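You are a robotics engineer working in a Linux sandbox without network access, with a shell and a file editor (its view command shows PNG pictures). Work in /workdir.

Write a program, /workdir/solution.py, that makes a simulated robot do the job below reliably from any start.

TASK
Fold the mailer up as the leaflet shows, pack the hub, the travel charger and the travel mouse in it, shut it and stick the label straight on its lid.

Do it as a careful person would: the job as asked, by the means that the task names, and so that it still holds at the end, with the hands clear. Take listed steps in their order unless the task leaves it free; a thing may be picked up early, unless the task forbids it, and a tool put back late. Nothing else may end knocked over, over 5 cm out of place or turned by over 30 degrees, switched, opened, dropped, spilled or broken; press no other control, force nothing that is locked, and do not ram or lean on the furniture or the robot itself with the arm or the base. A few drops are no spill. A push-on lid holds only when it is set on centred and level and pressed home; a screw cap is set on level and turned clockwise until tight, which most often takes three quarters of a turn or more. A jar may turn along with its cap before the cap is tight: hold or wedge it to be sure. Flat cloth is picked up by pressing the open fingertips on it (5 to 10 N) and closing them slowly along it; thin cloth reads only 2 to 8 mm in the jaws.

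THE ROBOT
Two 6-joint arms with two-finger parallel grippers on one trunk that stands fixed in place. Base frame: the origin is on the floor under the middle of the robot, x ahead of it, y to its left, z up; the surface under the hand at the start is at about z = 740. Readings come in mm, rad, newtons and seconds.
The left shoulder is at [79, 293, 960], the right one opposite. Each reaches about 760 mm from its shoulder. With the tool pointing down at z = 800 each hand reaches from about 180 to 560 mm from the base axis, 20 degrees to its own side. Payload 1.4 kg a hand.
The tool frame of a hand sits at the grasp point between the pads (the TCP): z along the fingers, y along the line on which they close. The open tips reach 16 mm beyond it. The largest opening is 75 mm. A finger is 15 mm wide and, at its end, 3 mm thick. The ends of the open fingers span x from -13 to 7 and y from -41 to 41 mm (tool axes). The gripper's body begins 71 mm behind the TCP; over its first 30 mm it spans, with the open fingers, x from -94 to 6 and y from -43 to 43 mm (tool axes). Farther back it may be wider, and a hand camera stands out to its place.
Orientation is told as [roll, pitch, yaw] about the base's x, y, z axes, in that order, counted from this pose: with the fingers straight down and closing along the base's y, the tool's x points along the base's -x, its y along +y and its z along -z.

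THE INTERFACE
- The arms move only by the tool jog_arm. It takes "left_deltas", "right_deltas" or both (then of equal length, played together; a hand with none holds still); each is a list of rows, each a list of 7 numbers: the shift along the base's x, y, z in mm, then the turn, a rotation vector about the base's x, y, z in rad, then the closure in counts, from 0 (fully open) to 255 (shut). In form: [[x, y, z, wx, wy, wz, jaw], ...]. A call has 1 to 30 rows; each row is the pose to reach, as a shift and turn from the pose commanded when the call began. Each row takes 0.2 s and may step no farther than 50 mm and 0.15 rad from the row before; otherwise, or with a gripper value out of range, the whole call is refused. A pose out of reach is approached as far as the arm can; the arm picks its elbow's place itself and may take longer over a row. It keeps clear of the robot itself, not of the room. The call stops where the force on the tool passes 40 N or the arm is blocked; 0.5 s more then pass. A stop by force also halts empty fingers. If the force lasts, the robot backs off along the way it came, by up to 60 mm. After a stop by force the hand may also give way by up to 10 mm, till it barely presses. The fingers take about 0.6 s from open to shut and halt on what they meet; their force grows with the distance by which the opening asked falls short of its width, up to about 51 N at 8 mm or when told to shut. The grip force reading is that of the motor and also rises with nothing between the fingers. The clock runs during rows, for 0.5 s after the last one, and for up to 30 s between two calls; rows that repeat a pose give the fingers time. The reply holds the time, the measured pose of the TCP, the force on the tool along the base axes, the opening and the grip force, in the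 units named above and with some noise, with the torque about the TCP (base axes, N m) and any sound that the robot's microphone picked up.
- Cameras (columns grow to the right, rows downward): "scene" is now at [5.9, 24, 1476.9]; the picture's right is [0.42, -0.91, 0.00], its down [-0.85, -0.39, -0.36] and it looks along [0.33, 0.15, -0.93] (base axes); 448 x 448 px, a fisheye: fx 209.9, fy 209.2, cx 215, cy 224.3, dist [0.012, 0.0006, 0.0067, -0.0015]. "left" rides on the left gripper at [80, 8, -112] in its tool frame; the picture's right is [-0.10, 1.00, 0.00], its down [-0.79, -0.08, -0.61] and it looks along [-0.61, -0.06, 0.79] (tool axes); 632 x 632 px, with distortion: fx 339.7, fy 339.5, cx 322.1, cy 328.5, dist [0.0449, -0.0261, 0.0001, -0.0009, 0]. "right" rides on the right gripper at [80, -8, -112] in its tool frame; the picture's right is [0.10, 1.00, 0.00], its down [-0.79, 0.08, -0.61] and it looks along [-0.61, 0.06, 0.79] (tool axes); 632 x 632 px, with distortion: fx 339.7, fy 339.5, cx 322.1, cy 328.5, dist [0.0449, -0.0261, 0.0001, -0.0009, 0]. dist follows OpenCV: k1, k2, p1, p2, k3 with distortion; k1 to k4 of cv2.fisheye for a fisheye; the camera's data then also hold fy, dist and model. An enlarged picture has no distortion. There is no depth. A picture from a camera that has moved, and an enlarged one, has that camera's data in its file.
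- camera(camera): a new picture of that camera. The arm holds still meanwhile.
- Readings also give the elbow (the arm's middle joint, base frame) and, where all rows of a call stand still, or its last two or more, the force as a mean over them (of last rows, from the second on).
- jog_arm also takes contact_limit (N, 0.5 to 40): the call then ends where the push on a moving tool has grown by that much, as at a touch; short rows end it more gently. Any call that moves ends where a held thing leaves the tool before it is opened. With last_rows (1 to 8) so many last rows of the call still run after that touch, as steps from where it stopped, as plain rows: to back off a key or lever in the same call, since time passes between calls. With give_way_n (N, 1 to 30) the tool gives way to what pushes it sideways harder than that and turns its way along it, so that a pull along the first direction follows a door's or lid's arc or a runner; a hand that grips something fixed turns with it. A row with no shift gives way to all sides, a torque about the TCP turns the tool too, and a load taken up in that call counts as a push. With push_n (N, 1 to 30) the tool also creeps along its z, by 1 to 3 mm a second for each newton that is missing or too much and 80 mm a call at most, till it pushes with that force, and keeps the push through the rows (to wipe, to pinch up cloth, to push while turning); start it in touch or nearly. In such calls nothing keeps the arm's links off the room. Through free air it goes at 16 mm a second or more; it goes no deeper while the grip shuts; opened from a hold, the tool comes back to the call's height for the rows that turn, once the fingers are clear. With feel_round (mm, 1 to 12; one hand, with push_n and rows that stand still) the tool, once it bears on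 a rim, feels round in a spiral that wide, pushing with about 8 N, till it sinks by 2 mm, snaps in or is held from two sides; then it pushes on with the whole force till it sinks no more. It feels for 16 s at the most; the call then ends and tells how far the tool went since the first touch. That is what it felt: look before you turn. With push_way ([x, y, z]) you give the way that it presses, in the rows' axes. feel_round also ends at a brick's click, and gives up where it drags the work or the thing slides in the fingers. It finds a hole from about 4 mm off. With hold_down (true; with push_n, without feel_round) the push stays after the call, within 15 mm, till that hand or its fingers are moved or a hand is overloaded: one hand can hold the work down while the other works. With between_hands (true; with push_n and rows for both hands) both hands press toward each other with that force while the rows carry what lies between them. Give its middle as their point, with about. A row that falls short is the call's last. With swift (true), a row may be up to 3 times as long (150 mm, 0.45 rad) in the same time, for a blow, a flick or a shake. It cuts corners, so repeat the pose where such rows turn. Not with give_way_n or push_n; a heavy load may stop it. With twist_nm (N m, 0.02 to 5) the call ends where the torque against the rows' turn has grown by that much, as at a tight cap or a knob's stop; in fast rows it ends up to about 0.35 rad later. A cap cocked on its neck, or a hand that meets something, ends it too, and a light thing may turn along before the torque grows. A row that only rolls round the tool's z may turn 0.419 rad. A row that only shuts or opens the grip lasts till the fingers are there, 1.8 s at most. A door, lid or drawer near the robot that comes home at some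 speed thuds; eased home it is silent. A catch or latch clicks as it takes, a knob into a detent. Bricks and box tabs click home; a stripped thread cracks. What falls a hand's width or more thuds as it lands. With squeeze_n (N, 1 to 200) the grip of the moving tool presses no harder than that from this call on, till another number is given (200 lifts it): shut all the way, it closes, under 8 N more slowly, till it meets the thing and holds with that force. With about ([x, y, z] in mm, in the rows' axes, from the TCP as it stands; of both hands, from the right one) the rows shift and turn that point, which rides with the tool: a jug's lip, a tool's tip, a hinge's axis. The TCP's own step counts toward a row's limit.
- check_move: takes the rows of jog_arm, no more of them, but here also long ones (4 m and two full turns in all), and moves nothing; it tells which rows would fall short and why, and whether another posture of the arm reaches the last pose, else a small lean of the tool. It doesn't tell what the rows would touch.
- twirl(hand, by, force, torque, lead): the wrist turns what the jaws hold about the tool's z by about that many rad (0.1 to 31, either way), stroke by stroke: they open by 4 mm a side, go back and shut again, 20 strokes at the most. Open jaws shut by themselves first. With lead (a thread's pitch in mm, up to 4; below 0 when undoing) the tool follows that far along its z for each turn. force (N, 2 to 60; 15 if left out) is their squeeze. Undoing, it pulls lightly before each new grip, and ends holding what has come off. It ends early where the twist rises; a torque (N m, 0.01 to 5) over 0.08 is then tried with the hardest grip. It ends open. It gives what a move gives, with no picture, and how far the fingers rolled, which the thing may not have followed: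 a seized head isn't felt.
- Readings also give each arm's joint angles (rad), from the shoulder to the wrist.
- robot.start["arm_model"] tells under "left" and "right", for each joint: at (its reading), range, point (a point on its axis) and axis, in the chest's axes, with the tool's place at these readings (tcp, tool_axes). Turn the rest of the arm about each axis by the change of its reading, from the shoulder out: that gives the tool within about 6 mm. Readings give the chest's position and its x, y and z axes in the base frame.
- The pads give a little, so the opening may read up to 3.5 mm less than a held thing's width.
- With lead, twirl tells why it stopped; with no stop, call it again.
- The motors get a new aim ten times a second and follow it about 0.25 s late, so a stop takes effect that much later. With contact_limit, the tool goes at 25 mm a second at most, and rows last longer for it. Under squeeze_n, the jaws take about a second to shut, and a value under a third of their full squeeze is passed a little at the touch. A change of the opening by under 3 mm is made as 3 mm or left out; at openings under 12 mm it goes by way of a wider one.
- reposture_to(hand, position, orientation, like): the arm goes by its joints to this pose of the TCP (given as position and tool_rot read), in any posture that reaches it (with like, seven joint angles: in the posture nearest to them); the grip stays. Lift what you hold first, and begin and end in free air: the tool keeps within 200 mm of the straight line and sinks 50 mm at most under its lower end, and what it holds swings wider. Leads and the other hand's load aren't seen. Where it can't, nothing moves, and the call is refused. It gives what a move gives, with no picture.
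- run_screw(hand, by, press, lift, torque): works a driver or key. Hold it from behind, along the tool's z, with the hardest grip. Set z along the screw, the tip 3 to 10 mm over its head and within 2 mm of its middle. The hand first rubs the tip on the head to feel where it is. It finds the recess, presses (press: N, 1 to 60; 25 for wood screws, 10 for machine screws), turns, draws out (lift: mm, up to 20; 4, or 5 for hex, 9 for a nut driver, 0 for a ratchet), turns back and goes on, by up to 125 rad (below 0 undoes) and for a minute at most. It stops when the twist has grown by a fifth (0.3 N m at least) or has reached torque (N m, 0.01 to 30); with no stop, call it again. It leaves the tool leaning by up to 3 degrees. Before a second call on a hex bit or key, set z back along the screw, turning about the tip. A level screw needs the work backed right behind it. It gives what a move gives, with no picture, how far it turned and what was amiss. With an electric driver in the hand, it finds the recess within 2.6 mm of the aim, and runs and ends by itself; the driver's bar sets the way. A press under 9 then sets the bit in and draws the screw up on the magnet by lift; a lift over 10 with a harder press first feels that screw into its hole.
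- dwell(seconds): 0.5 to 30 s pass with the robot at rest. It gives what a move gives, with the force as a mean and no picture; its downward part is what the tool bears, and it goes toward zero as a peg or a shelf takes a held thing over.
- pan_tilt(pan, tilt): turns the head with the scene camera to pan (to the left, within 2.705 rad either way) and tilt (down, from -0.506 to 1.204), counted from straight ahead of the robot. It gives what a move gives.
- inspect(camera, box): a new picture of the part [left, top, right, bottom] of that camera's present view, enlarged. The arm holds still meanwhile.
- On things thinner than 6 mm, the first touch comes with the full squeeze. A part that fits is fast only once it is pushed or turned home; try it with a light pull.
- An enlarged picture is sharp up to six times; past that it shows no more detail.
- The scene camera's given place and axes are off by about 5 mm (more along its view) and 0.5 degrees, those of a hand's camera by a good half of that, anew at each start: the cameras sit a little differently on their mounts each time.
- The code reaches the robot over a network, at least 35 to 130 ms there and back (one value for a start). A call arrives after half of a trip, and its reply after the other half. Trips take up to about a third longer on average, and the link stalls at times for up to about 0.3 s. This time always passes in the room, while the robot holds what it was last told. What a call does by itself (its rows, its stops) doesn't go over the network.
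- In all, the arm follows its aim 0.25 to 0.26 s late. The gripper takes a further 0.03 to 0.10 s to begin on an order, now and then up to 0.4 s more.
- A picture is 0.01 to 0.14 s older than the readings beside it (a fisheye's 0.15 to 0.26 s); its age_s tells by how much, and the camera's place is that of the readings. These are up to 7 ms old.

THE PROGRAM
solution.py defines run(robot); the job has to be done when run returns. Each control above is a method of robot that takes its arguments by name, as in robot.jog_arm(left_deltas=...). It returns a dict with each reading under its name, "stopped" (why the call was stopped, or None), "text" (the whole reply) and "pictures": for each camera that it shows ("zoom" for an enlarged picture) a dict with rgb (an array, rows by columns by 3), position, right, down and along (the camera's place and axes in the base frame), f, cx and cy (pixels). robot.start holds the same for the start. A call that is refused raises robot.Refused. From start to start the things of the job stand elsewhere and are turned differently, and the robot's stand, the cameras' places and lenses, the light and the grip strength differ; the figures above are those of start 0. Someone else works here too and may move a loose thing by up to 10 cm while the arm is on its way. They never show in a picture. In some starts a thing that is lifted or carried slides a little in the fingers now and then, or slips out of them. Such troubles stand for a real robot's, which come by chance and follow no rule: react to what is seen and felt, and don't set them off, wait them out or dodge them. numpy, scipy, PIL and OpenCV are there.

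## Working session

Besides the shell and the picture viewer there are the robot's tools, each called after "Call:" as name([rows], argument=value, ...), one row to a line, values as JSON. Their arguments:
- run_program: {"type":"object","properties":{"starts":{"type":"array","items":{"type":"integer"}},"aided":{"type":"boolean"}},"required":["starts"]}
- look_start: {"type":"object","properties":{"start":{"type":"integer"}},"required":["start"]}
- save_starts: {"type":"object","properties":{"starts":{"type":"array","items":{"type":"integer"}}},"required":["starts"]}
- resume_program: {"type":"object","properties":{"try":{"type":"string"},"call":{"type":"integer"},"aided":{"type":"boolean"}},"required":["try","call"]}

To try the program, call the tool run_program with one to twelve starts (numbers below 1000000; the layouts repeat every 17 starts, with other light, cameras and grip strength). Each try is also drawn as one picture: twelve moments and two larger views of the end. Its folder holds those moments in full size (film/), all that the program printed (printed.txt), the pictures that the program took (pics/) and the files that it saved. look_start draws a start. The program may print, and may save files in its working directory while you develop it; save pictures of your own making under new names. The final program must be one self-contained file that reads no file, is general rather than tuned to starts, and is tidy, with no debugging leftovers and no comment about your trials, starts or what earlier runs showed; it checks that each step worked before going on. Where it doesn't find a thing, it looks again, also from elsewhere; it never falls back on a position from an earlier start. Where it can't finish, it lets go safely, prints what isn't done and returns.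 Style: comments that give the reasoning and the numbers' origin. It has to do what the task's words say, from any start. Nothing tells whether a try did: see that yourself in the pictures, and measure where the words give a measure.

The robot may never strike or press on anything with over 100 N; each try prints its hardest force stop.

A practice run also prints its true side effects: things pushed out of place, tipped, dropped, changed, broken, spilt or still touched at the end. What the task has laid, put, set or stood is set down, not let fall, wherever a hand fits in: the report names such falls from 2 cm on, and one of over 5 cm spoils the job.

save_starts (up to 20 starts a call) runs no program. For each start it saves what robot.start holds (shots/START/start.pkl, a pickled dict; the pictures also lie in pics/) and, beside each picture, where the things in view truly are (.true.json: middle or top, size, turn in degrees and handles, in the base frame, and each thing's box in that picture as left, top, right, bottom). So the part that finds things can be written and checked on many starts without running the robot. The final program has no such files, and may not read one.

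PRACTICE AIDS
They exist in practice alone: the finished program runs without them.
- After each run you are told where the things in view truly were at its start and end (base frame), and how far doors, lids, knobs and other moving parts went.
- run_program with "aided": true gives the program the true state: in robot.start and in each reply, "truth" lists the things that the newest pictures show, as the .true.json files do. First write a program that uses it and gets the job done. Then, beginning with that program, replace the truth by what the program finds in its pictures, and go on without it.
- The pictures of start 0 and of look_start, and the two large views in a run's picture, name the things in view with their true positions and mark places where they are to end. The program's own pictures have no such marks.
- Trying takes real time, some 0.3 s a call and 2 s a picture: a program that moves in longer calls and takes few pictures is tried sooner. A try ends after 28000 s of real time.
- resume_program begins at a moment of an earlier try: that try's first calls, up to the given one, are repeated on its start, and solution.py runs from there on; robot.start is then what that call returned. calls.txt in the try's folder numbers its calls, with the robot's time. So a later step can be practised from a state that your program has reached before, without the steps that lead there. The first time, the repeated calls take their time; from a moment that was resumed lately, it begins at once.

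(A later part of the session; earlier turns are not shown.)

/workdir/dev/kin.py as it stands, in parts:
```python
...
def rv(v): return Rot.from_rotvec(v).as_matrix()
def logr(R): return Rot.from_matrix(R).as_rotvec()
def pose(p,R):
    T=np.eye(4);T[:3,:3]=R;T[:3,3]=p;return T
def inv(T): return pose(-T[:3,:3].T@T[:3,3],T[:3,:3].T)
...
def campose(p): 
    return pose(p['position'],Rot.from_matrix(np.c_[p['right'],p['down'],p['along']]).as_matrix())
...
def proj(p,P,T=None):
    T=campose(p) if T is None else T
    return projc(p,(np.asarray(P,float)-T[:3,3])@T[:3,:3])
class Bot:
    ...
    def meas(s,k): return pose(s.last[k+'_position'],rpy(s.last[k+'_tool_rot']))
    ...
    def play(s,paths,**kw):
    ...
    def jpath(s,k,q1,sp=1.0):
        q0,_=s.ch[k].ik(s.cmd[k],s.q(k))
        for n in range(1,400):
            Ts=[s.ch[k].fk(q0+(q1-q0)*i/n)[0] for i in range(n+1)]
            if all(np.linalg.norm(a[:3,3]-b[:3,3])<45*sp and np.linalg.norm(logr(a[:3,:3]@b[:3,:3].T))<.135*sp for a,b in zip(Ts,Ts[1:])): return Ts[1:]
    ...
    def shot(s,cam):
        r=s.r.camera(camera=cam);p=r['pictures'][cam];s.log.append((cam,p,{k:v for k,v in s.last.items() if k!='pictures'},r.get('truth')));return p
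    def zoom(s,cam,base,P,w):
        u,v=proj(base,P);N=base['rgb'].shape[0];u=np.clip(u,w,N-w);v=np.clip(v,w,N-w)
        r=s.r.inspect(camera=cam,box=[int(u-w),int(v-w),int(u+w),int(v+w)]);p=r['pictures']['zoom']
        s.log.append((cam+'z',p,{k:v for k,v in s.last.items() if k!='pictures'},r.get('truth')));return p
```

Call:
run_program(starts=[7], aided=true)

```text
start 7: the program ran to its end; ended at 9 s after 8 calls; force stops 0; side effects: none; picture: runs/004_start7/film.png
truly, at the start (base frame, mm): mailer middle [358.0, -92.0, 741.0], turned -104.0 degrees; hub middle [520.0, 311.0, 748.0], turned -163.0 degrees; mailer inside top [362.0, -93.0, 743.0], turned -104.0 degrees; travel charger middle [306.0, -412.0, 751.0], turned -144.0 degrees; travel mouse middle [523.0, 188.0, 752.0], turned -72.0 degrees; label middle [630.0, -369.0, 815.0], turned -87.0 degrees; orange clip caddy middle [340.0, 300.0, 759.0], turned -84.0 degrees; mailer right outer wall middle [326.0, -220.0, 741.0], turned to -0.0 degrees (shut 90.0, open 0.0); mailer right wall top middle [318.0, -250.0, 741.0], turned to 0.0 degrees (shut 90.0, open 0.0); mailer right inner wall middle [311.0, -281.0, 741.0], turned to 0.0 degrees (shut 90.0, open 0.0); mailer right front ear middle [247.0, -192.0, 741.0], turned to -0.0 degrees (shut 90.0, open 0.0); mailer right back ear middle [409.0, -233.0, 741.0], turned to 0.0 degrees (shut 90.0, open 0.0); mailer front wall middle [276.0, -71.0, 741.0], turned to 0.0 degrees (shut 90.0, open 0.0); mailer back wall middle [441.0, -112.0, 741.0], turned to -0.0 degrees (shut 90.0, open 0.0); mailer right lid wing middle [495.0, -242.0, 741.0], turned to 0.0 degrees (shut 90.0, open 0.0); mailer lid middle [522.0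, -133.0, 741.0], turned to -0.0 degrees (shut 90.0, open 0.0)
truly, at the end (base frame, mm): mailer middle [358.0, -92.0, 741.0], turned -104.0 degrees; hub middle [520.0, 311.0, 748.0], turned -163.0 degrees; mailer inside top [362.0, -93.0, 743.0], turned -104.0 degrees; travel charger middle [306.0, -412.0, 751.0], turned -144.0 degrees; travel mouse middle [523.0, 188.0, 752.0], turned -72.0 degrees; label middle [630.0, -369.0, 815.0], turned -87.0 degrees; orange clip caddy middle [340.0, 300.0, 759.0], turned -84.0 degrees; mailer left front ear middle [307.0, 50.0, 741.0], turned to -0.0 degrees (shut 90.0, open 0.0); mailer left outer wall middle [390.0, 36.0, 741.0], turned to -0.0 degrees (shut 90.0, open 0.0); mailer left wall top middle [398.0, 67.0, 741.0], turned to 0.0 degrees (shut 90.0, open 0.0); mailer left inner wall middle [406.0, 98.0, 741.0], turned to 0.0 degrees (shut 90.0, open 0.0); mailer front wall middle [276.0, -71.0, 741.0], turned to 0.0 degrees (shut 90.0, open 0.0); mailer left back ear middle [470.0, 9.0, 741.0], turned to 0.0 degrees (shut 90.0, open 0.0); mailer back wall middle [441.0, -112.0, 741.0], turned to -0.0 degrees (shut 90.0, open 0.0); mailer left lid wing middle [550.0, -23.0, 741.0], turned to 0.0 degrees (shut 90.0, open 0.0); mailer right front ear middle [247.0, -192.0, 741.0], turned to -0.0 degrees (shut 90.0, open 0.0)
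truly, parts that move: mailer right outer wall turns from 90 (shut) to 0 (open) degrees: -0 at the start, -0 to -0 on the way, -0 at the end; mailer right wall top turns from 90 (shut) to 0 (open) degrees: 0 at the start, 0 to 0 on the way, 0 at the end; mailer right inner wall turns from 90 (shut) to 0 (open) degrees: 0 at the start, 0 to 0 on the way, 0 at the end; mailer right front ear turns from 90 (shut) to 0 (open) degrees: -0 at the start, -0 to -0 on the way, -0 at the end; mailer right back ear turns from 90 (shut) to 0 (open) degrees: 0 at the start, 0 to 0 on the way, 0 at the end; mailer front wall turns from 90 (shut) to 0 (open) degrees: 0 at the start, 0 to 0 on the way, 0 at the end; mailer back wall turns from 90 (shut) to 0 (open) degrees: -0 at the start, -0 to -0 on the way, -0 at the end; mailer right lid wing turns from 90 (shut) to 0 (open) degrees: 0 at the start, 0 to 0 on the way, 0 at the end
/workdir/runs/004_start7
0 [ 0.59706888  0.41523657  2.36018053 -1.20369923  0.59702715  2.05949   ] 104.98761350336555
0 [ 0.59706888  0.41523657  2.36018053 -1.20369923  0.59702715  2.05949   ] 104.98761350336555
90 [ 0.66503992  0.29427651  2.48426619 -1.20774366  0.66509438 -2.05949   ] 16.37796313121687
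-90 [ 0.59258865  0.29771815  2.3166536  -1.04350299  0.59267361  1.00207199] 0.001792777690393243
t: 5.4
left_position: [286.0, 423.0, 954.2]
left_tool_rot: [0.009, 0.003, 0.005]
left_ft_force: [-0.1, 0.2, 0.5]
left_mean force: [0.04, 0.29, 0.29]
left_moment: [-0.03, -0.01, -0.03]
left_opening: 75.0
left_grasp_force: 0.1
left_joint angles: [-0.422, 0.098, 0.0, 1.826, 1.216, 1.581, -0.417]
left_elbow: [102.0, 319.0, 1223.1]
right_position: [312.2, 60.0, 1007.5]
right_tool_rot: [1.569, -0.572, -0.004]
right_ft_force: [0.6, -0.3, 1.0]
right_mean force: [0.64, 0.33, 1.07]
right_moment: [0.01, 0.03, 0.0]
right_opening: 75.0
right_grasp_force: 0.1
right_joint angles: [0.592, 0.297, 0.0, 2.311, -1.033, 0.595, 0.997]
right_elbow: [141.0, -246.2, 1211.9]
right joints allow a turn about the tool's z of: [1.047, -2.967]
chest position: [-0.0, 0.1, 959.9]
chest axes: [[1.0, 0.0, 0.0], [0.0, 1.0, 0.0], [0.0, 0.0, 1.0]]
head pan, tilt: [0.0, 1.0]
45 [ 0.59883102  0.51839952  2.374454   -1.32037123  0.5982264   2.05949   ] 265.6951396087789
180 [ 0.65061315  0.19033382  2.42120216 -1.04068803  0.65067796 -0.56870913] 0.0038354609949117395
t: 9.1
left_position: [286.0, 423.0, 954.2]
left_tool_rot: [0.009, 0.003, 0.005]
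left_ft_force: [-0.2, 0.7, 0.5]
left_mean force: [0.15, 0.22, 0.02]
left_moment: [-0.02, 0.0, -0.01]
left_opening: 75.0
left_grasp_force: 0.0
left_joint angles: [-0.422, 0.098, 0.0, 1.826, 1.216, 1.581, -0.417]
left_elbow: [102.0, 319.0, 1223.1]
right_position: [337.4, 60.2, 1001.6]
right_tool_rot: [-1.566, -1.001, 3.136]
right_ft_force: [0.5, 0.0, -1.6]
right_mean force: [1.1, 0.66, -1.08]
right_moment: [0.0, -0.03, -0.03]
right_opening: 75.0
right_grasp_force: 0.1
right_joint angles: [0.653, 0.185, 0.0, 2.421, -1.03, 0.653, -0.572]
right_elbow: [114.0, -258.1, 1219.0]
right joints allow a turn about the tool's z of: [2.618, -1.396]
chest position: [-0.0, 0.1, 959.9]
chest axes: [[1.0, 0.0, 0.0], [0.0, 1.0, 0.0], [0.0, 0.0, 1.0]]
head pan, tilt: [0.0, 1.0]
```

```bash
cd /workdir; cat > dev/mont.py <<'E'
import sys,glob,cv2,numpy as np
def mont(ims,cols,size,out='/workdir/dev/a.png',gain=None,labels=None):
    L=[]
    for i,im in enumerate(ims):
        im=im.astype('f4'); g=gain or 200/np.percentile(im,97)
        im=255*np.clip(im*g/255,0,1)**0.7
        h,w=im.shape[:2]
        im=cv2.resize(im,(size,int(size*h/w)),interpolation=cv2.INTER_CUBIC if size>w else cv2.INTER_AREA).clip(0,255).astype('u1')
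        if labels: cv2.putText(im,labels[i],(3,14),cv2.FONT_HERSHEY_SIMPLEX,.45,(0,255,255),1)
        L.append(im)
    while len(L)%cols: L.append(L[0]*0)
    cv2.imwrite(out,np.vstack([np.hstack(L[i:i+cols]) for i in range(0,len(L),cols)]))
if __name__=='__main__':
    f=sys.argv[3:]
    mont([cv2.imread(x) for x in f],int(sys.argv[1]),int(sys.argv[2]),labels=[x.split('/')[-1][:-4] for x in f])
E
python3 dev/mont.py 2 700 runs/004_start7/pics/*zoom.png
```

```text
(no output)
```

View /workdir/dev/a.png

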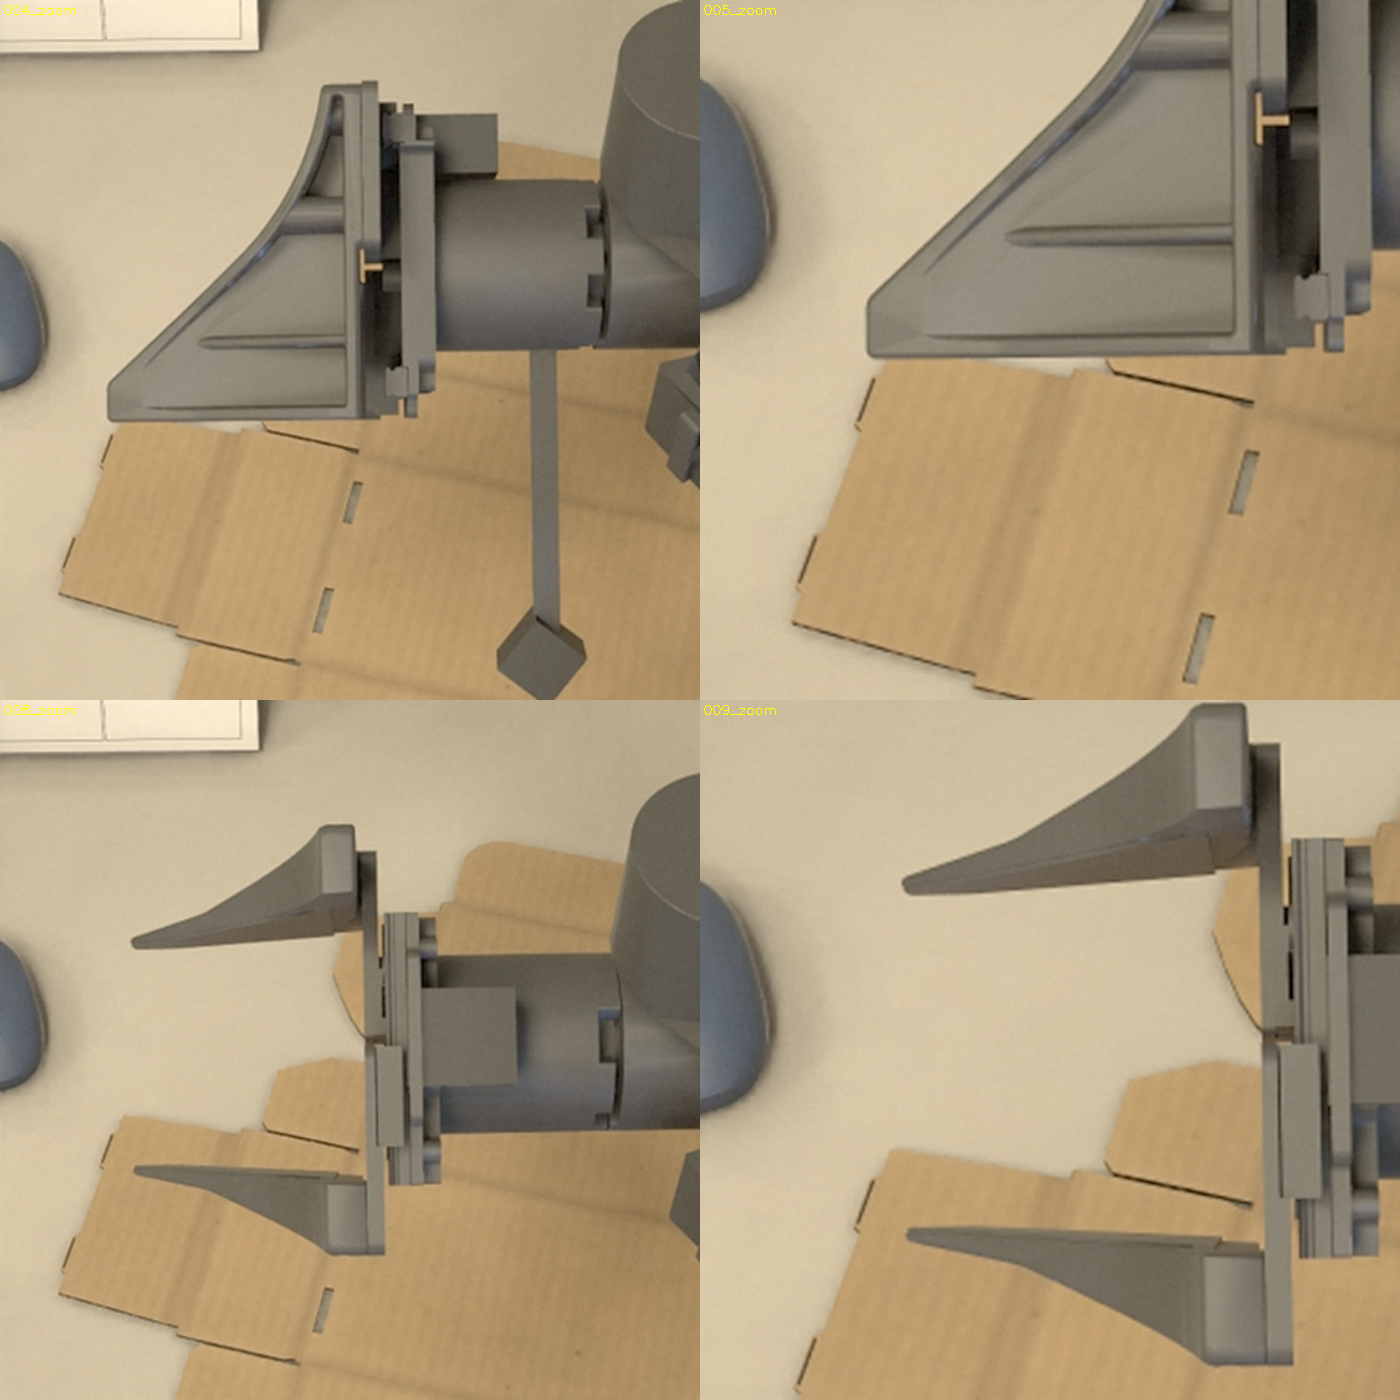

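```bash
cd /workdir; cat > dev/vis.py <<'E'
from kin import *
import cv2
from scipy.optimize import least_squares
from scipy.ndimage import map_coordinates
HALF=[(0,273.5),(67,273.5),(77,270.8),(84.3,263.5),(87,253.5),(87,224),(92,223),(92,217),(140,201),(140,163),(130,146),(118,130.5),(105,120.5),(92,116),(92,113.5),(100,113),(101,111.5),(127,110.5),(152,97),(152,63),(149,59),
(160,58),(160,54),(222,51.5),(222,-51.5),(160,-54),(160,-58),(149,-59),(152,-63),(152,-97),(127,-110.5),(101,-111.5),(100,-113),(11,-113),(8,-105.5),(0,-102)]
def outline(half=HALF,step=6,marg=2.5):
    H=np.array(half,float);P=np.r_[H,(H*[-1,1])[-2::-1]]
    pts=[];ns=[];ids=[]
    for i,(a,b) in enumerate(zip(P,P[1:])):
        L=np.linalg.norm(b-a)
        if L<10: continue
        d=(b-a)/L
        for t in np.linspace(marg,L-marg,max(2,int(L/step))): pts.append(a+d*t);ns.append([-d[1],d[0]]);ids.append(i if i<len(H)-1 else 2*len(H)-3-i)
    return np.c_[pts,np.zeros(len(pts))],np.c_[ns,np.zeros(len(pts))],np.array(ids)
def brown(rgb,sig=0.8):
    f=cv2.GaussianBlur(rgb.astype('f4'),(0,0),sig)+2
    return np.log(f[...,0]/f[...,2]),f.mean(-1)
def delta(x): return pose(x[:3],rv(x[3:6]))
def edges(p,T,W,N,rng,br=None):
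    """search along normals: brown inside, grey outside"""
    b,l=br or brown(p['rgb'])
    W=W.copy()
    facing=((T[:3,3]-W)*N).sum(1)>0
    W[:,2]+=np.where(facing,-1.4,1.4)
    u=proj(p,W,T);t=proj(p,W+np.cross([0,0,1],N),T)-u;n=np.c_[t[:,1],-t[:,0]];n/=np.linalg.norm(n,axis=1)[:,None]+1e-9
    n*=np.sign(((proj(p,W+N,T)-u)*n).sum(1))[:,None]
    s=np.arange(-rng-4,rng+4.01,.5);S=u[:,None]+n[:,None]*s[None,:,None]
    B=map_coordinates(b,[S[...,1],S[...,0]],order=1,cval=np.nan);L=map_coordinates(l,[S[...,1],S[...,0]],order=1,cval=0)
    k=np.arange(-8,9);ker=-k*np.exp(-k**2/(2*2.5**2));ker/=ker[ker>0].sum()
    Wn=np.lib.stride_tricks.sliding_window_view
    G=np.nan_to_num(Wn(B,17,1)@ker);LW=Wn(L,17,1)
    G[(LW[...,-1]<.7*LW[...,0])]=0
    i=G.argmax(1).clip(1,G.shape[1]-2);r=np.arange(len(i));g=G[r,i]
    off=.5*(G[r,i-1]-G[r,i+1])/(G[r,i-1]-2*g+G[r,i+1]-1e-9)
    ok=(g>.15)&(abs(off)<=.6)&(G[r,i-1]>0)&(G[r,i+1]>0)&(((W-T[:3,3])@T[:3,2])>20)
    return W[ok],(u+n*(s[i+8]+off*.5)[:,None])[ok],n[ok],ok
def fitcam(p,T,W,N,rngs=(40,30,20,10,5,3,3)):
    br=brown(p['rgb'])
    for rng in rngs:
        w,u,n,ok=edges(p,T,W,N,rng,br)
        if len(w)<20: return None
        T0=campose(p)
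        def res(x):
            C=T@delta(x);D=inv(T0)@C
            return np.r_[((proj(p,w,C)-u)*n).sum(1),(D[:3,3]/10)*rng**2/200,logr(D[:3,:3])/.08*rng**2/200]
        o=least_squares(res,np.zeros(6),loss='cauchy',f_scale=rng/5,x_scale=[1,1,1,.003,.003,.003]);T=T@delta(o.x)
    return T,w,u,n,ok,o.fun[:-6]
def mailer_pose(things):
    T={t['name']:t for t in things}
    ref={'mailer':(0,0),'mailer back wall':(0,85),'mailer front wall':(0,-84.8),'mailer lid':(0,168.7),'mailer tuck flap':(0,248.5)}
    for s,sn in((1,'right'),(-1,'left')):
        ref.update({f'mailer {sn} inner wall':(195.1*s,0),f'mailer {sn} outer wall':(131.9*s,0),f'mailer {sn} wall top':(163.75*s,0),f'mailer {sn} back ear':(124.9*s,83.8),f'mailer {sn} front ear':(124.9*s,-83.7),f'mailer {sn} lid wing':(112.5*s,169.7)})
    a=np.array([ref[k] for k in ref if k in T],float);b=np.array([T[k]['centre'][:2] for k in ref if k in T])
    az=(a-a.mean(0))@[1,1j];bz=(b-b.mean(0))@[1,1j];ang=np.angle((bz*az.conj()).sum())
    R=rv([0,0,ang]);return pose(np.r_[b.mean(0)-R[:2,:2]@a.mean(0),741.4],R)
E
cat > dev/t1.py <<'E'
from vis import *
from mont import mont
import pickle,json
np.set_printoptions(precision=1,suppress=True,linewidth=200)
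P,N,ids=outline();ims=[]
for s in range(17):
    d=pickle.load(open(f'../shots/{s}/start.pkl','rb'))
    M=mailer_pose(sum([json.load(open(f'../shots/{s}/pics/000_{c}.true.json'))['things'] for c in ['scene','left','right']],[]))
    W=P@M[:3,:3].T+M[:3,3];NW=N@M[:3,:3].T
    for c in['left','right']:
        p=d['pictures'][c];T0=campose(p)
        r=fitcam(p,T0,W,NW)
        if r is None or len(r[1])<70: continue
        T=r[0];E=T@inv(T0);tcp=np.r_[d[c+'_position'],1]
        print(s,c,len(r[1]),'%.2f'%np.median(abs(r[5])),'cam',T[:3,3]-T0[:3,3],'tcp',(E@tcp-tcp)[:3],'rot',np.degrees(logr(E[:3,:3])))
        im=p['rgb'][...,::-1].copy()
        for u in proj(p,W,T0): cv2.circle(im,tuple(int(x) for x in u.round()),1,(0,0,255))
        for u in proj(p,W,T): cv2.circle(im,tuple(int(x) for x in u.round()),1,(0,255,0))
        ims.append(im[:420])
mont(ims[:6],3,500)
E
cd dev; python3 t1.py
```

```text
0 left 176 0.26 cam [ -5.9   2.4 -10. ] tcp [ 1.7 -2.5 -3.9] rot [ 0.  -4.2 -3.4]
0 right 150 0.23 cam [ 3.8 -0.5  3.7] tcp [ 1.  -6.   1.5] rot [-2.2  1.4 -0.9]
1 left 200 0.29 cam [10.5  0.7 -1.3] tcp [ 6.3  6.8 -4.4] rot [1.8 2.2 1.8]
1 right 168 0.20 cam [ 3.6 -3.7 -0.2] tcp [ 3.7 -5.1 -0.2] rot [-2.8 -0.2  2.8]
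2 left 176 0.30 cam [-1.5 -4.  -2.5] tcp [2.8 1.1 0.4] rot [ 1.7 -2.2  1.3]
2 right 161 0.32 cam [ 3.8 -2.5 -0.7] tcp [ 1.6 -3.3 -2.3] rot [-0.7  1.1  0.5]
3 left 189 0.26 cam [ 1.  -1.5  2.8] tcp [0.  1.9 1.9] rot [0.  0.7 2.5]
3 right 117 0.23 cam [-4.6 -6.3 -1. ] tcp [-1.7 -1.9  1.6] rot [ 0.4 -1.7  2.5]
4 left 109 0.18 cam [-6.6 -9.3 -5.7] tcp [-0.2 -0.4 -1. ] rot [-0.2 -3.3  6.3]
4 right 212 0.25 cam [ 3.5 -0.1 -3.7] tcp [ 3.4 -1.1 -3.9] rot [-0.   0.1 -0.7]
5 left 156 0.21 cam [-0.6 -0.5 -1.7] tcp [ 0.5 -1.  -0.8] rot [-0.1 -0.6 -0.2]
5 right 219 0.25 cam [  1.    3.1 -10.1] tcp [ 4.1  4.5 -7.7] rot [ 0.6 -1.6  0.2]
6 left 189 0.25 cam [ 0.5  5.9 -4.9] tcp [ 1.1  1.7 -4.1] rot [-0.  -0.6 -3. ]
7 left 89 0.18 cam [-0.2  0.9  6.1] tcp [ 0.  -1.1  6.4] rot [-0.9 -0.1 -0.1]
7 right 174 0.18 cam [ 2.8  4.2 -2.1] tcp [ 3.3 -0.2 -1.9] rot [-0.5 -0.2 -2.4]
8 left 92 0.24 cam [ 1.7  5.4 -6.8] tcp [ 0.8 -2.7 -6.6] rot [-1.1  0.  -4.3]
8 right 155 0.25 cam [ 0.3 -5.9 -3.9] tcp [ 1.3  2.  -2.4] rot [ 3.3 -0.6  1.1]
9 left 147 0.20 cam [-3.2  0.3 -6.1] tcp [-2.  -3.8 -4.9] rot [-1.  -0.7 -1.4]
9 right 221 0.29 cam [ 2.5 -0.4  1.2] tcp [-1.  -0.1 -1.2] rot [ 0.2  1.8 -0.1]
10 left 122 0.19 cam [ 0.1 10.3 -3.1] tcp [-1.4  5.7 -3.7] rot [-0.8  0.5 -2.3]
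10 right 126 0.20 cam [-0.5  6.6 -7.3] tcp [ 0.8  0.9 -6.7] rot [-0.7 -0.5 -3.1]
11 left 71 0.16 cam [-8.   8.9  0.2] tcp [-4.4  9.9  2.7] rot [ 4.1 -2.1 -4.9]
11 right 171 0.26 cam [5.1 5.  4.4] tcp [-0.5 -1.2  0.3] rot [-1.1  2.9 -2.9]
12 left 194 0.28 cam [-9.8 -6.3  0.8] tcp [-9.8 -3.1  0.6] rot [-1.3  0.2  4.1]
12 right 162 0.21 cam [ 4.   0.8 -4.5] tcp [ 4.   2.  -4.4] rot [-1.7 -0.2  3.3]
13 right 210 0.24 cam [ 0.1 -3.6  8.7] tcp [-7.3 -4.8  3.7] rot [ 1.3  3.8 -2.9]
14 right 79 0.17 cam [-6.  -3.2 -1.1] tcp [-5.8 -1.  -0.9] rot [-0.5 -0.2  2.2]
15 left 159 0.24 cam [ 0.8 -4.6 -2.1] tcp [ 1.7 -6.2 -1.4] rot [-1.6 -0.3  1.1]
15 right 103 0.14 cam [-6.8 -3.8 -1.2] tcp [-4.6 -0.5  0.6] rot [ 1.1 -1.2  0.8]
16 left 174 0.27 cam [-3.7 -3.8 -6.8] tcp [ 0.1 -2.6 -4.1] rot [-0.3 -1.9  1.2]
```

View /workdir/dev/a.png

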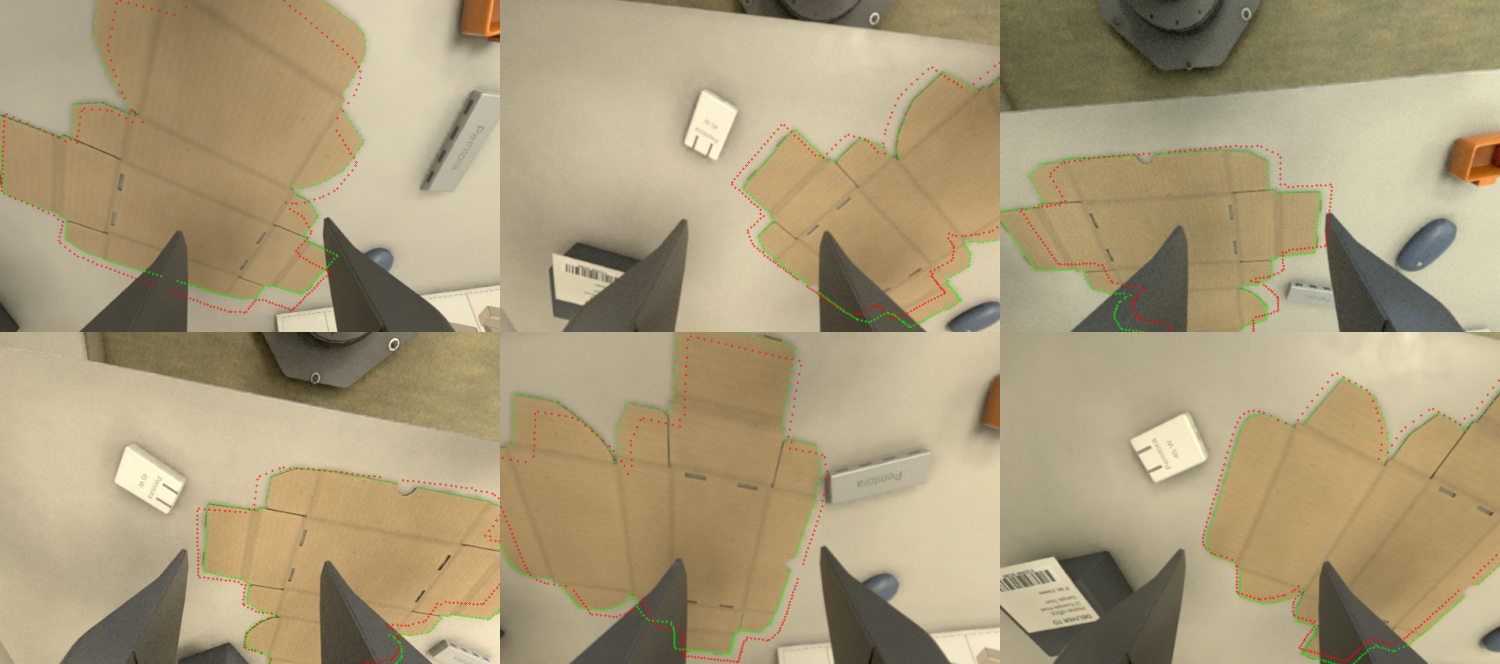

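```bash
cd /workdir; cat > solution.py <<'E'
import sys,os,pickle,time
sys.path.insert(0,'/workdir/dev')
from vis import *
def run(robot):
    b=Bot(robot);t0=time.time()
    M=mailer_pose(robot.start['truth'])
    park=np.array([-1.0,0.0,1.7,1.35,1.57,-0.9])
    b.play({k:b.jpath(k,park) for k in b.ch})
    robot.pan_tilt(pan=0.0,tilt=1.1)
    base=b.shot('scene')
    c=(M@[0,60,0,1])[:3]
    b.zoom('scene',base,c,70)
    rs=np.random.RandomState(1)
    for k in b.ch:
        X=inv(pose(robot.start[k+'_position'],rpy(robot.start[k+'_tool_rot'])))@campose(robot.start['pictures'][k])
        Q=[]
        while len(Q)<26:
            q=np.array([rs.uniform(.0,1.3),rs.uniform(-.3,1.3),rs.uniform(.5,2.8),rs.uniform(-.5,1.5),rs.uniform(.6,2.5),rs.uniform(-2,2)])
            T,P,A=b.ch[k].fk(q);C=T@X
            if not(250<T[0,3]<520 and abs(T[1,3])<200 and 800<T[2,3]<960 and T[2,2]<-.6 and C[2,3]>900): continue
            v=(c-C[:3,3])@C[:3,:3]
            if abs(v[0]/v[2])<.4 and -.6<v[1]/v[2]<.1 and v[2]>0: Q.append(q)
        cur=park
        first=True
        while Q:
            i=np.argmin([abs(q-cur).sum() for q in Q]);cur=Q.pop(i)
            if first:
                b.play({k:b.jpath(k,np.array([.5,.1,1.6,1.3,1.57,0]))});first=False
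            b.play({k:b.jpath(k,cur)+[b.ch[k].fk(cur)[0]]*2}); b.shot(k)
        # same pose reached from opposite sides of every joint
        for d in [1,-1,1,-1]:
            b.play({k:b.jpath(k,np.clip(cur+d*.04*np.array([1,1,-1,1,1,1]),*b.ch[k].rng.T))});b.play({k:b.jpath(k,cur,.1)+[b.ch[k].fk(cur)[0]]*2}); p=b.shot(k)
        T=b.meas(k)
        for y in(-39,39): b.zoom(k,p,(T@[0,y,12,1])[:3],50)
        b.zoom('scene',base,T[:3,3],20)
        b.jaw[k]=255;b.play({k:[b.cmd[k]]*4});p=b.shot(k);b.zoom(k,p,(T@[0,0,12,1])[:3],50);b.jaw[k]=0
        b.play({k:b.jpath(k,np.array([.5,.1,1.6,1.3,1.57,0]))});b.play({k:b.jpath(k,park)})
    pickle.dump((robot.start,b.log),open('log.pkl','wb'));print(time.time()-t0)
E
```

```text
(no output)
```

Call:
run_program(starts=[0,11], aided=true)

```text
start 0: the program ran to its end; ended at 173 s after 150 calls; force stops 0; side effects: none; picture: runs/005_start0/film.png
truly, at the start (base frame, mm): mailer middle [472.0, 66.0, 741.0], turned 54.0 degrees; hub middle [414.0, 405.0, 748.0], turned -14.0 degrees; mailer inside top [469.0, 69.0, 743.0], turned 54.0 degrees; travel charger middle [306.0, -187.0, 751.0], turned -113.0 degrees; travel mouse middle [601.0, 321.0, 752.0], turned -124.0 degrees; label middle [531.0, -356.0, 815.0], turned -105.0 degrees; mailer lid middle [336.0, 165.0, 741.0], turned to -0.0 degrees (shut 90.0, open 0.0); mailer back wall middle [404.0, 116.0, 741.0], turned to -0.0 degrees (shut 90.0, open 0.0); mailer tuck flap middle [272.0, 212.0, 741.0], turned to -0.0 degrees (shut 90.0, open 0.0); mailer right lid wing middle [402.0, 257.0, 741.0], turned to 0.0 degrees (shut 90.0, open 0.0); mailer left lid wing middle [269.0, 75.0, 741.0], turned to 0.0 degrees (shut 90.0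, open 0.0); mailer right back ear middle [478.0, 217.0, 741.0], turned to 0.0 degrees (shut 90.0, open 0.0); mailer left inner wall middle [358.0, -91.0, 741.0], turned to 0.0 degrees (shut 90.0, open 0.0); mailer left back ear middle [331.0, 15.0, 741.0], turned to 0.0 degrees (shut 90.0, open 0.0); mailer left wall top middle [376.0, -66.0, 741.0], turned to 0.0 degrees (shut 90.0, open 0.0); mailer left outer wall middle [395.0, -40.0, 741.0], turned to -0.0 degrees (shut 90.0, open 0.0)
truly, at the end (base frame, mm): mailer middle [472.0, 66.0, 741.0], turned 54.0 degrees; hub middle [414.0, 405.0, 748.0], turned -14.0 degrees; mailer inside top [469.0, 69.0, 743.0], turned 54.0 degrees; travel charger middle [306.0, -187.0, 751.0], turned -113.0 degrees; travel mouse middle [601.0, 321.0, 752.0], turned -124.0 degrees; label middle [531.0, -356.0, 815.0], turned -105.0 degrees; orange clip caddy middle [290.0, 400.0, 759.0], turned -84.0 degrees
truly, parts that move: mailer lid turns from 90 (shut) to 0 (open) degrees: -0 at the start, -0 to -0 on the way, -0 at the end; mailer back wall turns from 90 (shut) to 0 (open) degrees: -0 at the start, -0 to -0 on the way, -0 at the end; mailer tuck flap turns from 90 (shut) to 0 (open) degrees: -0 at the start, -0 to -0 on the way, -0 at the end; mailer right lid wing turns from 90 (shut) to 0 (open) degrees: 0 at the start, 0 to 0 on the way, 0 at the end; mailer left lid wing turns from 90 (shut) to 0 (open) degrees: 0 at the start, 0 to 0 on the way, 0 at the end; mailer right back ear turns from 90 (shut) to 0 (open) degrees: 0 at the start, 0 to 0 on the way, 0 at the end; mailer left inner wall turns from 90 (shut) to 0 (open) degrees: 0 at the start, 0 to 0 on the way, 0 at the end; mailer left back ear turns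 from 90 (shut) to 0 (open) degrees: 0 at the start, 0 to 0 on the way, 0 at the end
163.8782970905304

start 11: the program ran to its end; ended at 162 s after 150 calls; force stops 0; side effects: none; picture: runs/005_start11/film.png
truly, at the start (base frame, mm): mailer middle [438.0, -112.0, 741.0], turned -58.0 degrees; hub middle [386.0, 141.0, 748.0], turned 24.0 degrees; mailer inside top [442.0, -109.0, 743.0], turned -58.0 degrees; travel charger middle [312.0, -460.0, 751.0], turned -16.0 degrees; travel mouse middle [544.0, 191.0, 752.0], turned -13.0 degrees; label middle [460.0, -405.0, 815.0], turned -118.0 degrees; orange clip caddy middle [340.0, 300.0, 759.0], turned -84.0 degrees; mailer right front ear middle [434.0, -262.0, 741.0], turned to -0.0 degrees (shut 90.0, open 0.0); mailer front wall middle [367.0, -157.0, 741.0], turned to 0.0 degrees (shut 90.0, open 0.0); mailer right outer wall middle [509.0, -223.0, 741.0], turned to -0.0 degrees (shut 90.0, open 0.0); mailer right wall top middle [526.0, -250.0, 741.0], turned to 0.0 degrees (shut 90.0, open 0.0); label feeder middle [493.0, -423.0, 777.0], turned -118.0 degrees; mailer right inner wall middle [542.0, -277.0, 741.0], turned to 0.0 degrees (shut 90.0, open 0.0); mailer left front ear middle [301.0, -51.0, 741.0], turned to -0.0 degrees (shut 90.0, open 0.0); mailer right back ear middle [576.0, -173.0, 741.0], turned to 0.0 degrees (shut 90.0, open 0.0); mailer left outer wall middle [368.0, 0.0, 741.0], turned to -0.0 degrees (shut 90.0, open 0.0)
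truly, at the end (base frame, mm): mailer middle [438.0, -112.0, 741.0], turned -58.0 degrees; hub middle [386.0, 141.0, 748.0], turned 24.0 degrees; mailer inside top [442.0, -109.0, 743.0], turned -58.0 degrees; travel charger middle [312.0, -460.0, 751.0], turned -16.0 degrees; travel mouse middle [544.0, 191.0, 752.0], turned -13.0 degrees; label middle [460.0, -405.0, 815.0], turned -118.0 degrees; label feeder middle [493.0, -423.0, 777.0], turned -118.0 degrees; orange clip caddy middle [340.0, 300.0, 759.0], turned -84.0 degrees
truly, parts that move: mailer right front ear turns from 90 (shut) to 0 (open) degrees: -0 at the start, -0 to -0 on the way, -0 at the end; mailer front wall turns from 90 (shut) to 0 (open) degrees: 0 at the start, 0 to 0 on the way, 0 at the end; mailer right outer wall turns from 90 (shut) to 0 (open) degrees: -0 at the start, -0 to -0 on the way, -0 at the end; mailer right wall top turns from 90 (shut) to 0 (open) degrees: 0 at the start, 0 to 0 on the way, 0 at the end; mailer right inner wall turns from 90 (shut) to 0 (open) degrees: 0 at the start, 0 to 0 on the way, 0 at the end; mailer left front ear turns from 90 (shut) to 0 (open) degrees: -0 at the start, -0 to -0 on the way, -0 at the end; mailer right back ear turns from 90 (shut) to 0 (open) degrees: 0 at the start, 0 to 0 on the way, 0 at the end; mailer left outer wall turns from 90 (shut) to 0 (open) degrees: -0 at the start, -0 to -0 on the way, -0 at the end
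158.14615893363953
```

```bash
cd /workdir/dev; cat > t2.py <<'E'
from vis import *
from mont import mont
import pickle,json,sys
np.set_printoptions(precision=2,suppress=True,linewidth=200)
P,N,ids=outline();out={};zs=[]
for run in ['005_start0','005_start11']:
    st,log=pickle.load(open(f'../runs/{run}/log.pkl','rb'))
    M=mailer_pose(sum([l[3] for l in log],[]))
    W=P@M[:3,:3].T+M[:3,3];NW=N@M[:3,:3].T
    for c in['left','right']:
        L=[]
        for cam,p,r,tr in log:
            if cam!=c: continue
            T0=campose(p)
            f=fitcam(p,T0,W,NW)
            if f is None or len(f[1])<100 or np.median(abs(f[5]))>.6: print('bad');continue
            L.append((r,{k:v for k,v in p.items() if k!='rgb'},f))
        out[run,c]=(st,M,L)
        for r,p,f in L[-6:]:
            E=f[0]@inv(campose(p));tcp=np.r_[r[c+'_position'],1]
            print(c,len(f[1]),'%.2f'%np.median(abs(f[5])),'tcp',(E@tcp-tcp)[:3],'rot',np.degrees(logr(E[:3,:3])),r[c+'_joint angles'],r[c+'_mean force'] if c+'_mean force' in r else '')
    zs+=[p['rgb'][...,::-1] for cam,p,r,tr in log if cam.endswith('z')][1:5]
pickle.dump(out,open('cal.pkl','wb'))
mont(zs,4,380)
E
python3 t2.py
```

```text
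bad
bad
bad
left 207 0.28 tcp [-7.81 -2.26 -4.82] rot [ 2.09 -5.11 -2.76] [-0.042, 0.339, 0.0, 1.508, 1.162, 0.935, 1.545] [1.59, 0.18, -0.03]
left 202 0.30 tcp [-7.56 -2.26 -4.77] rot [ 2.09 -5.06 -2.75] [-0.042, 0.342, 0.0, 1.503, 1.168, 0.944, 1.55] [2.3, 0.22, 0.52]
left 207 0.30 tcp [-7.06 -0.29 -4.56] rot [ 2.13 -5.15 -2.47] [-0.044, 0.335, 0.0, 1.508, 1.166, 0.935, 1.539] [-0.79, -0.13, -0.22]
left 201 0.29 tcp [-7.75 -2.09 -4.87] rot [ 2.09 -5.02 -2.71] [-0.044, 0.342, 0.0, 1.501, 1.166, 0.946, 1.548] [2.7, 0.15, 0.61]
left 205 0.27 tcp [-7.44 -0.34 -4.34] rot [ 2.15 -5.2  -2.45] [-0.045, 0.337, 0.0, 1.504, 1.162, 0.934, 1.539] [-1.62, -0.21, -0.21]
left 201 0.31 tcp [-6.9  -0.8  -4.24] rot [ 2.21 -5.06 -2.52] [-0.045, 0.342, 0.0, 1.499, 1.168, 0.937, 1.541] [-0.29, 0.06, 0.26]
right 131 0.26 tcp [  6.62 -10.13  -6.38] rot [-2.92  1.02 -0.79] [1.103, 0.307, 0.0, 2.068, 0.396, 1.773, -1.625] [-1.25, -2.14, -0.12]
right 130 0.33 tcp [ 5.89 -9.9  -6.53] rot [-3.07  0.97 -0.7 ] [1.108, 0.318, 0.0, 2.063, 0.405, 1.789, -1.625] [0.3, 1.93, -0.54]
right 131 0.25 tcp [  7.61 -11.18  -6.01] rot [-2.98  0.99 -0.96] [1.1, 0.305, 0.0, 2.07, 0.396, 1.768, -1.644] [-0.59, -1.84, -0.18]
right 129 0.29 tcp [ 6.01 -9.87 -6.49] rot [-3.05  1.04 -0.71] [1.103, 0.318, 0.0, 2.061, 0.41, 1.782, -1.627] [0.3, 0.97, -0.88]
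right 130 0.28 tcp [  7.66 -11.03  -6.13] rot [-2.98  1.02 -0.95] [1.1, 0.305, 0.0, 2.07, 0.396, 1.766, -1.641] [-0.83, -1.68, 0.42]
right 121 0.22 tcp [ 6.73 -9.91 -6.16] rot [-3.04  0.82 -0.88] [1.101, 0.309, 0.0, 2.068, 0.398, 1.777, -1.637] [-0.16, -0.74, 0.21]
bad
left 185 0.25 tcp [ -7.42 -11.63  10.27] rot [ 0.28 -7.21 -1.79] [0.853, 0.155, 0.0, 2.519, -0.164, 1.445, 1.871] [-0.98, 0.18, 1.25]
left 188 0.22 tcp [ -8.12 -12.12   9.48] rot [ 0.35 -7.22 -1.96] [0.852, 0.169, 0.0, 2.512, -0.157, 1.45, 1.881] [1.26, -1.46, -0.57]
left 182 0.25 tcp [ -6.73 -11.07  10.21] rot [ 0.26 -7.22 -1.67] [0.848, 0.162, 0.0, 2.519, -0.175, 1.442, 1.873] [-0.66, 1.64, 0.19]
left 181 0.25 tcp [ -8.15 -12.43   9.67] rot [ 0.38 -7.22 -1.91] [0.85, 0.164, 0.0, 2.519, -0.166, 1.452, 1.878] [0.99, -1.71, -0.71]
left 186 0.28 tcp [ -6.76 -10.95  10.37] rot [ 0.28 -7.17 -1.64] [0.846, 0.155, 0.0, 2.522, -0.171, 1.44, 1.871] [-0.69, 1.47, 0.87]
left 169 0.21 tcp [ -7.2  -11.55   9.06] rot [ 0.21 -7.31 -1.78] [0.85, 0.159, 0.0, 2.52, -0.169, 1.447, 1.873] [-0.07, 0.21, 0.47]
bad
bad
right 183 0.32 tcp [  8.82 -12.16  -7.31] rot [-1.36  1.39 -2.07] [0.876, 0.264, 0.0, 2.618, -0.319, 2.297, -1.88] [-0.38, -0.44, 0.95]
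right 178 0.33 tcp [  7.79 -10.75  -7.3 ] rot [-1.38  1.49 -1.9 ] [0.878, 0.251, 0.0, 2.625, -0.316, 2.297, -1.876] [0.6, 1.65, -1.28]
right 176 0.27 tcp [  8.46 -11.88  -6.28] rot [-1.44  1.52 -2.22] [0.881, 0.246, 0.0, 2.621, -0.311, 2.29, -1.876] [-0.2, -1.31, 0.81]
right 178 0.31 tcp [  7.8  -10.7   -7.63] rot [-1.37  1.49 -1.93] [0.878, 0.255, 0.0, 2.632, -0.335, 2.295, -1.878] [0.79, 1.51, -1.6]
right 178 0.27 tcp [  8.51 -11.79  -6.19] rot [-1.43  1.52 -2.23] [0.878, 0.243, 0.0, 2.621, -0.305, 2.286, -1.878] [-0.88, -1.43, 0.48]
right 195 0.27 tcp [  8.45 -11.72  -7.8 ] rot [-1.38  1.49 -2.05] [0.878, 0.244, 0.0, 2.621, -0.307, 2.29, -1.876] [0.24, 0.12, -0.92]
```

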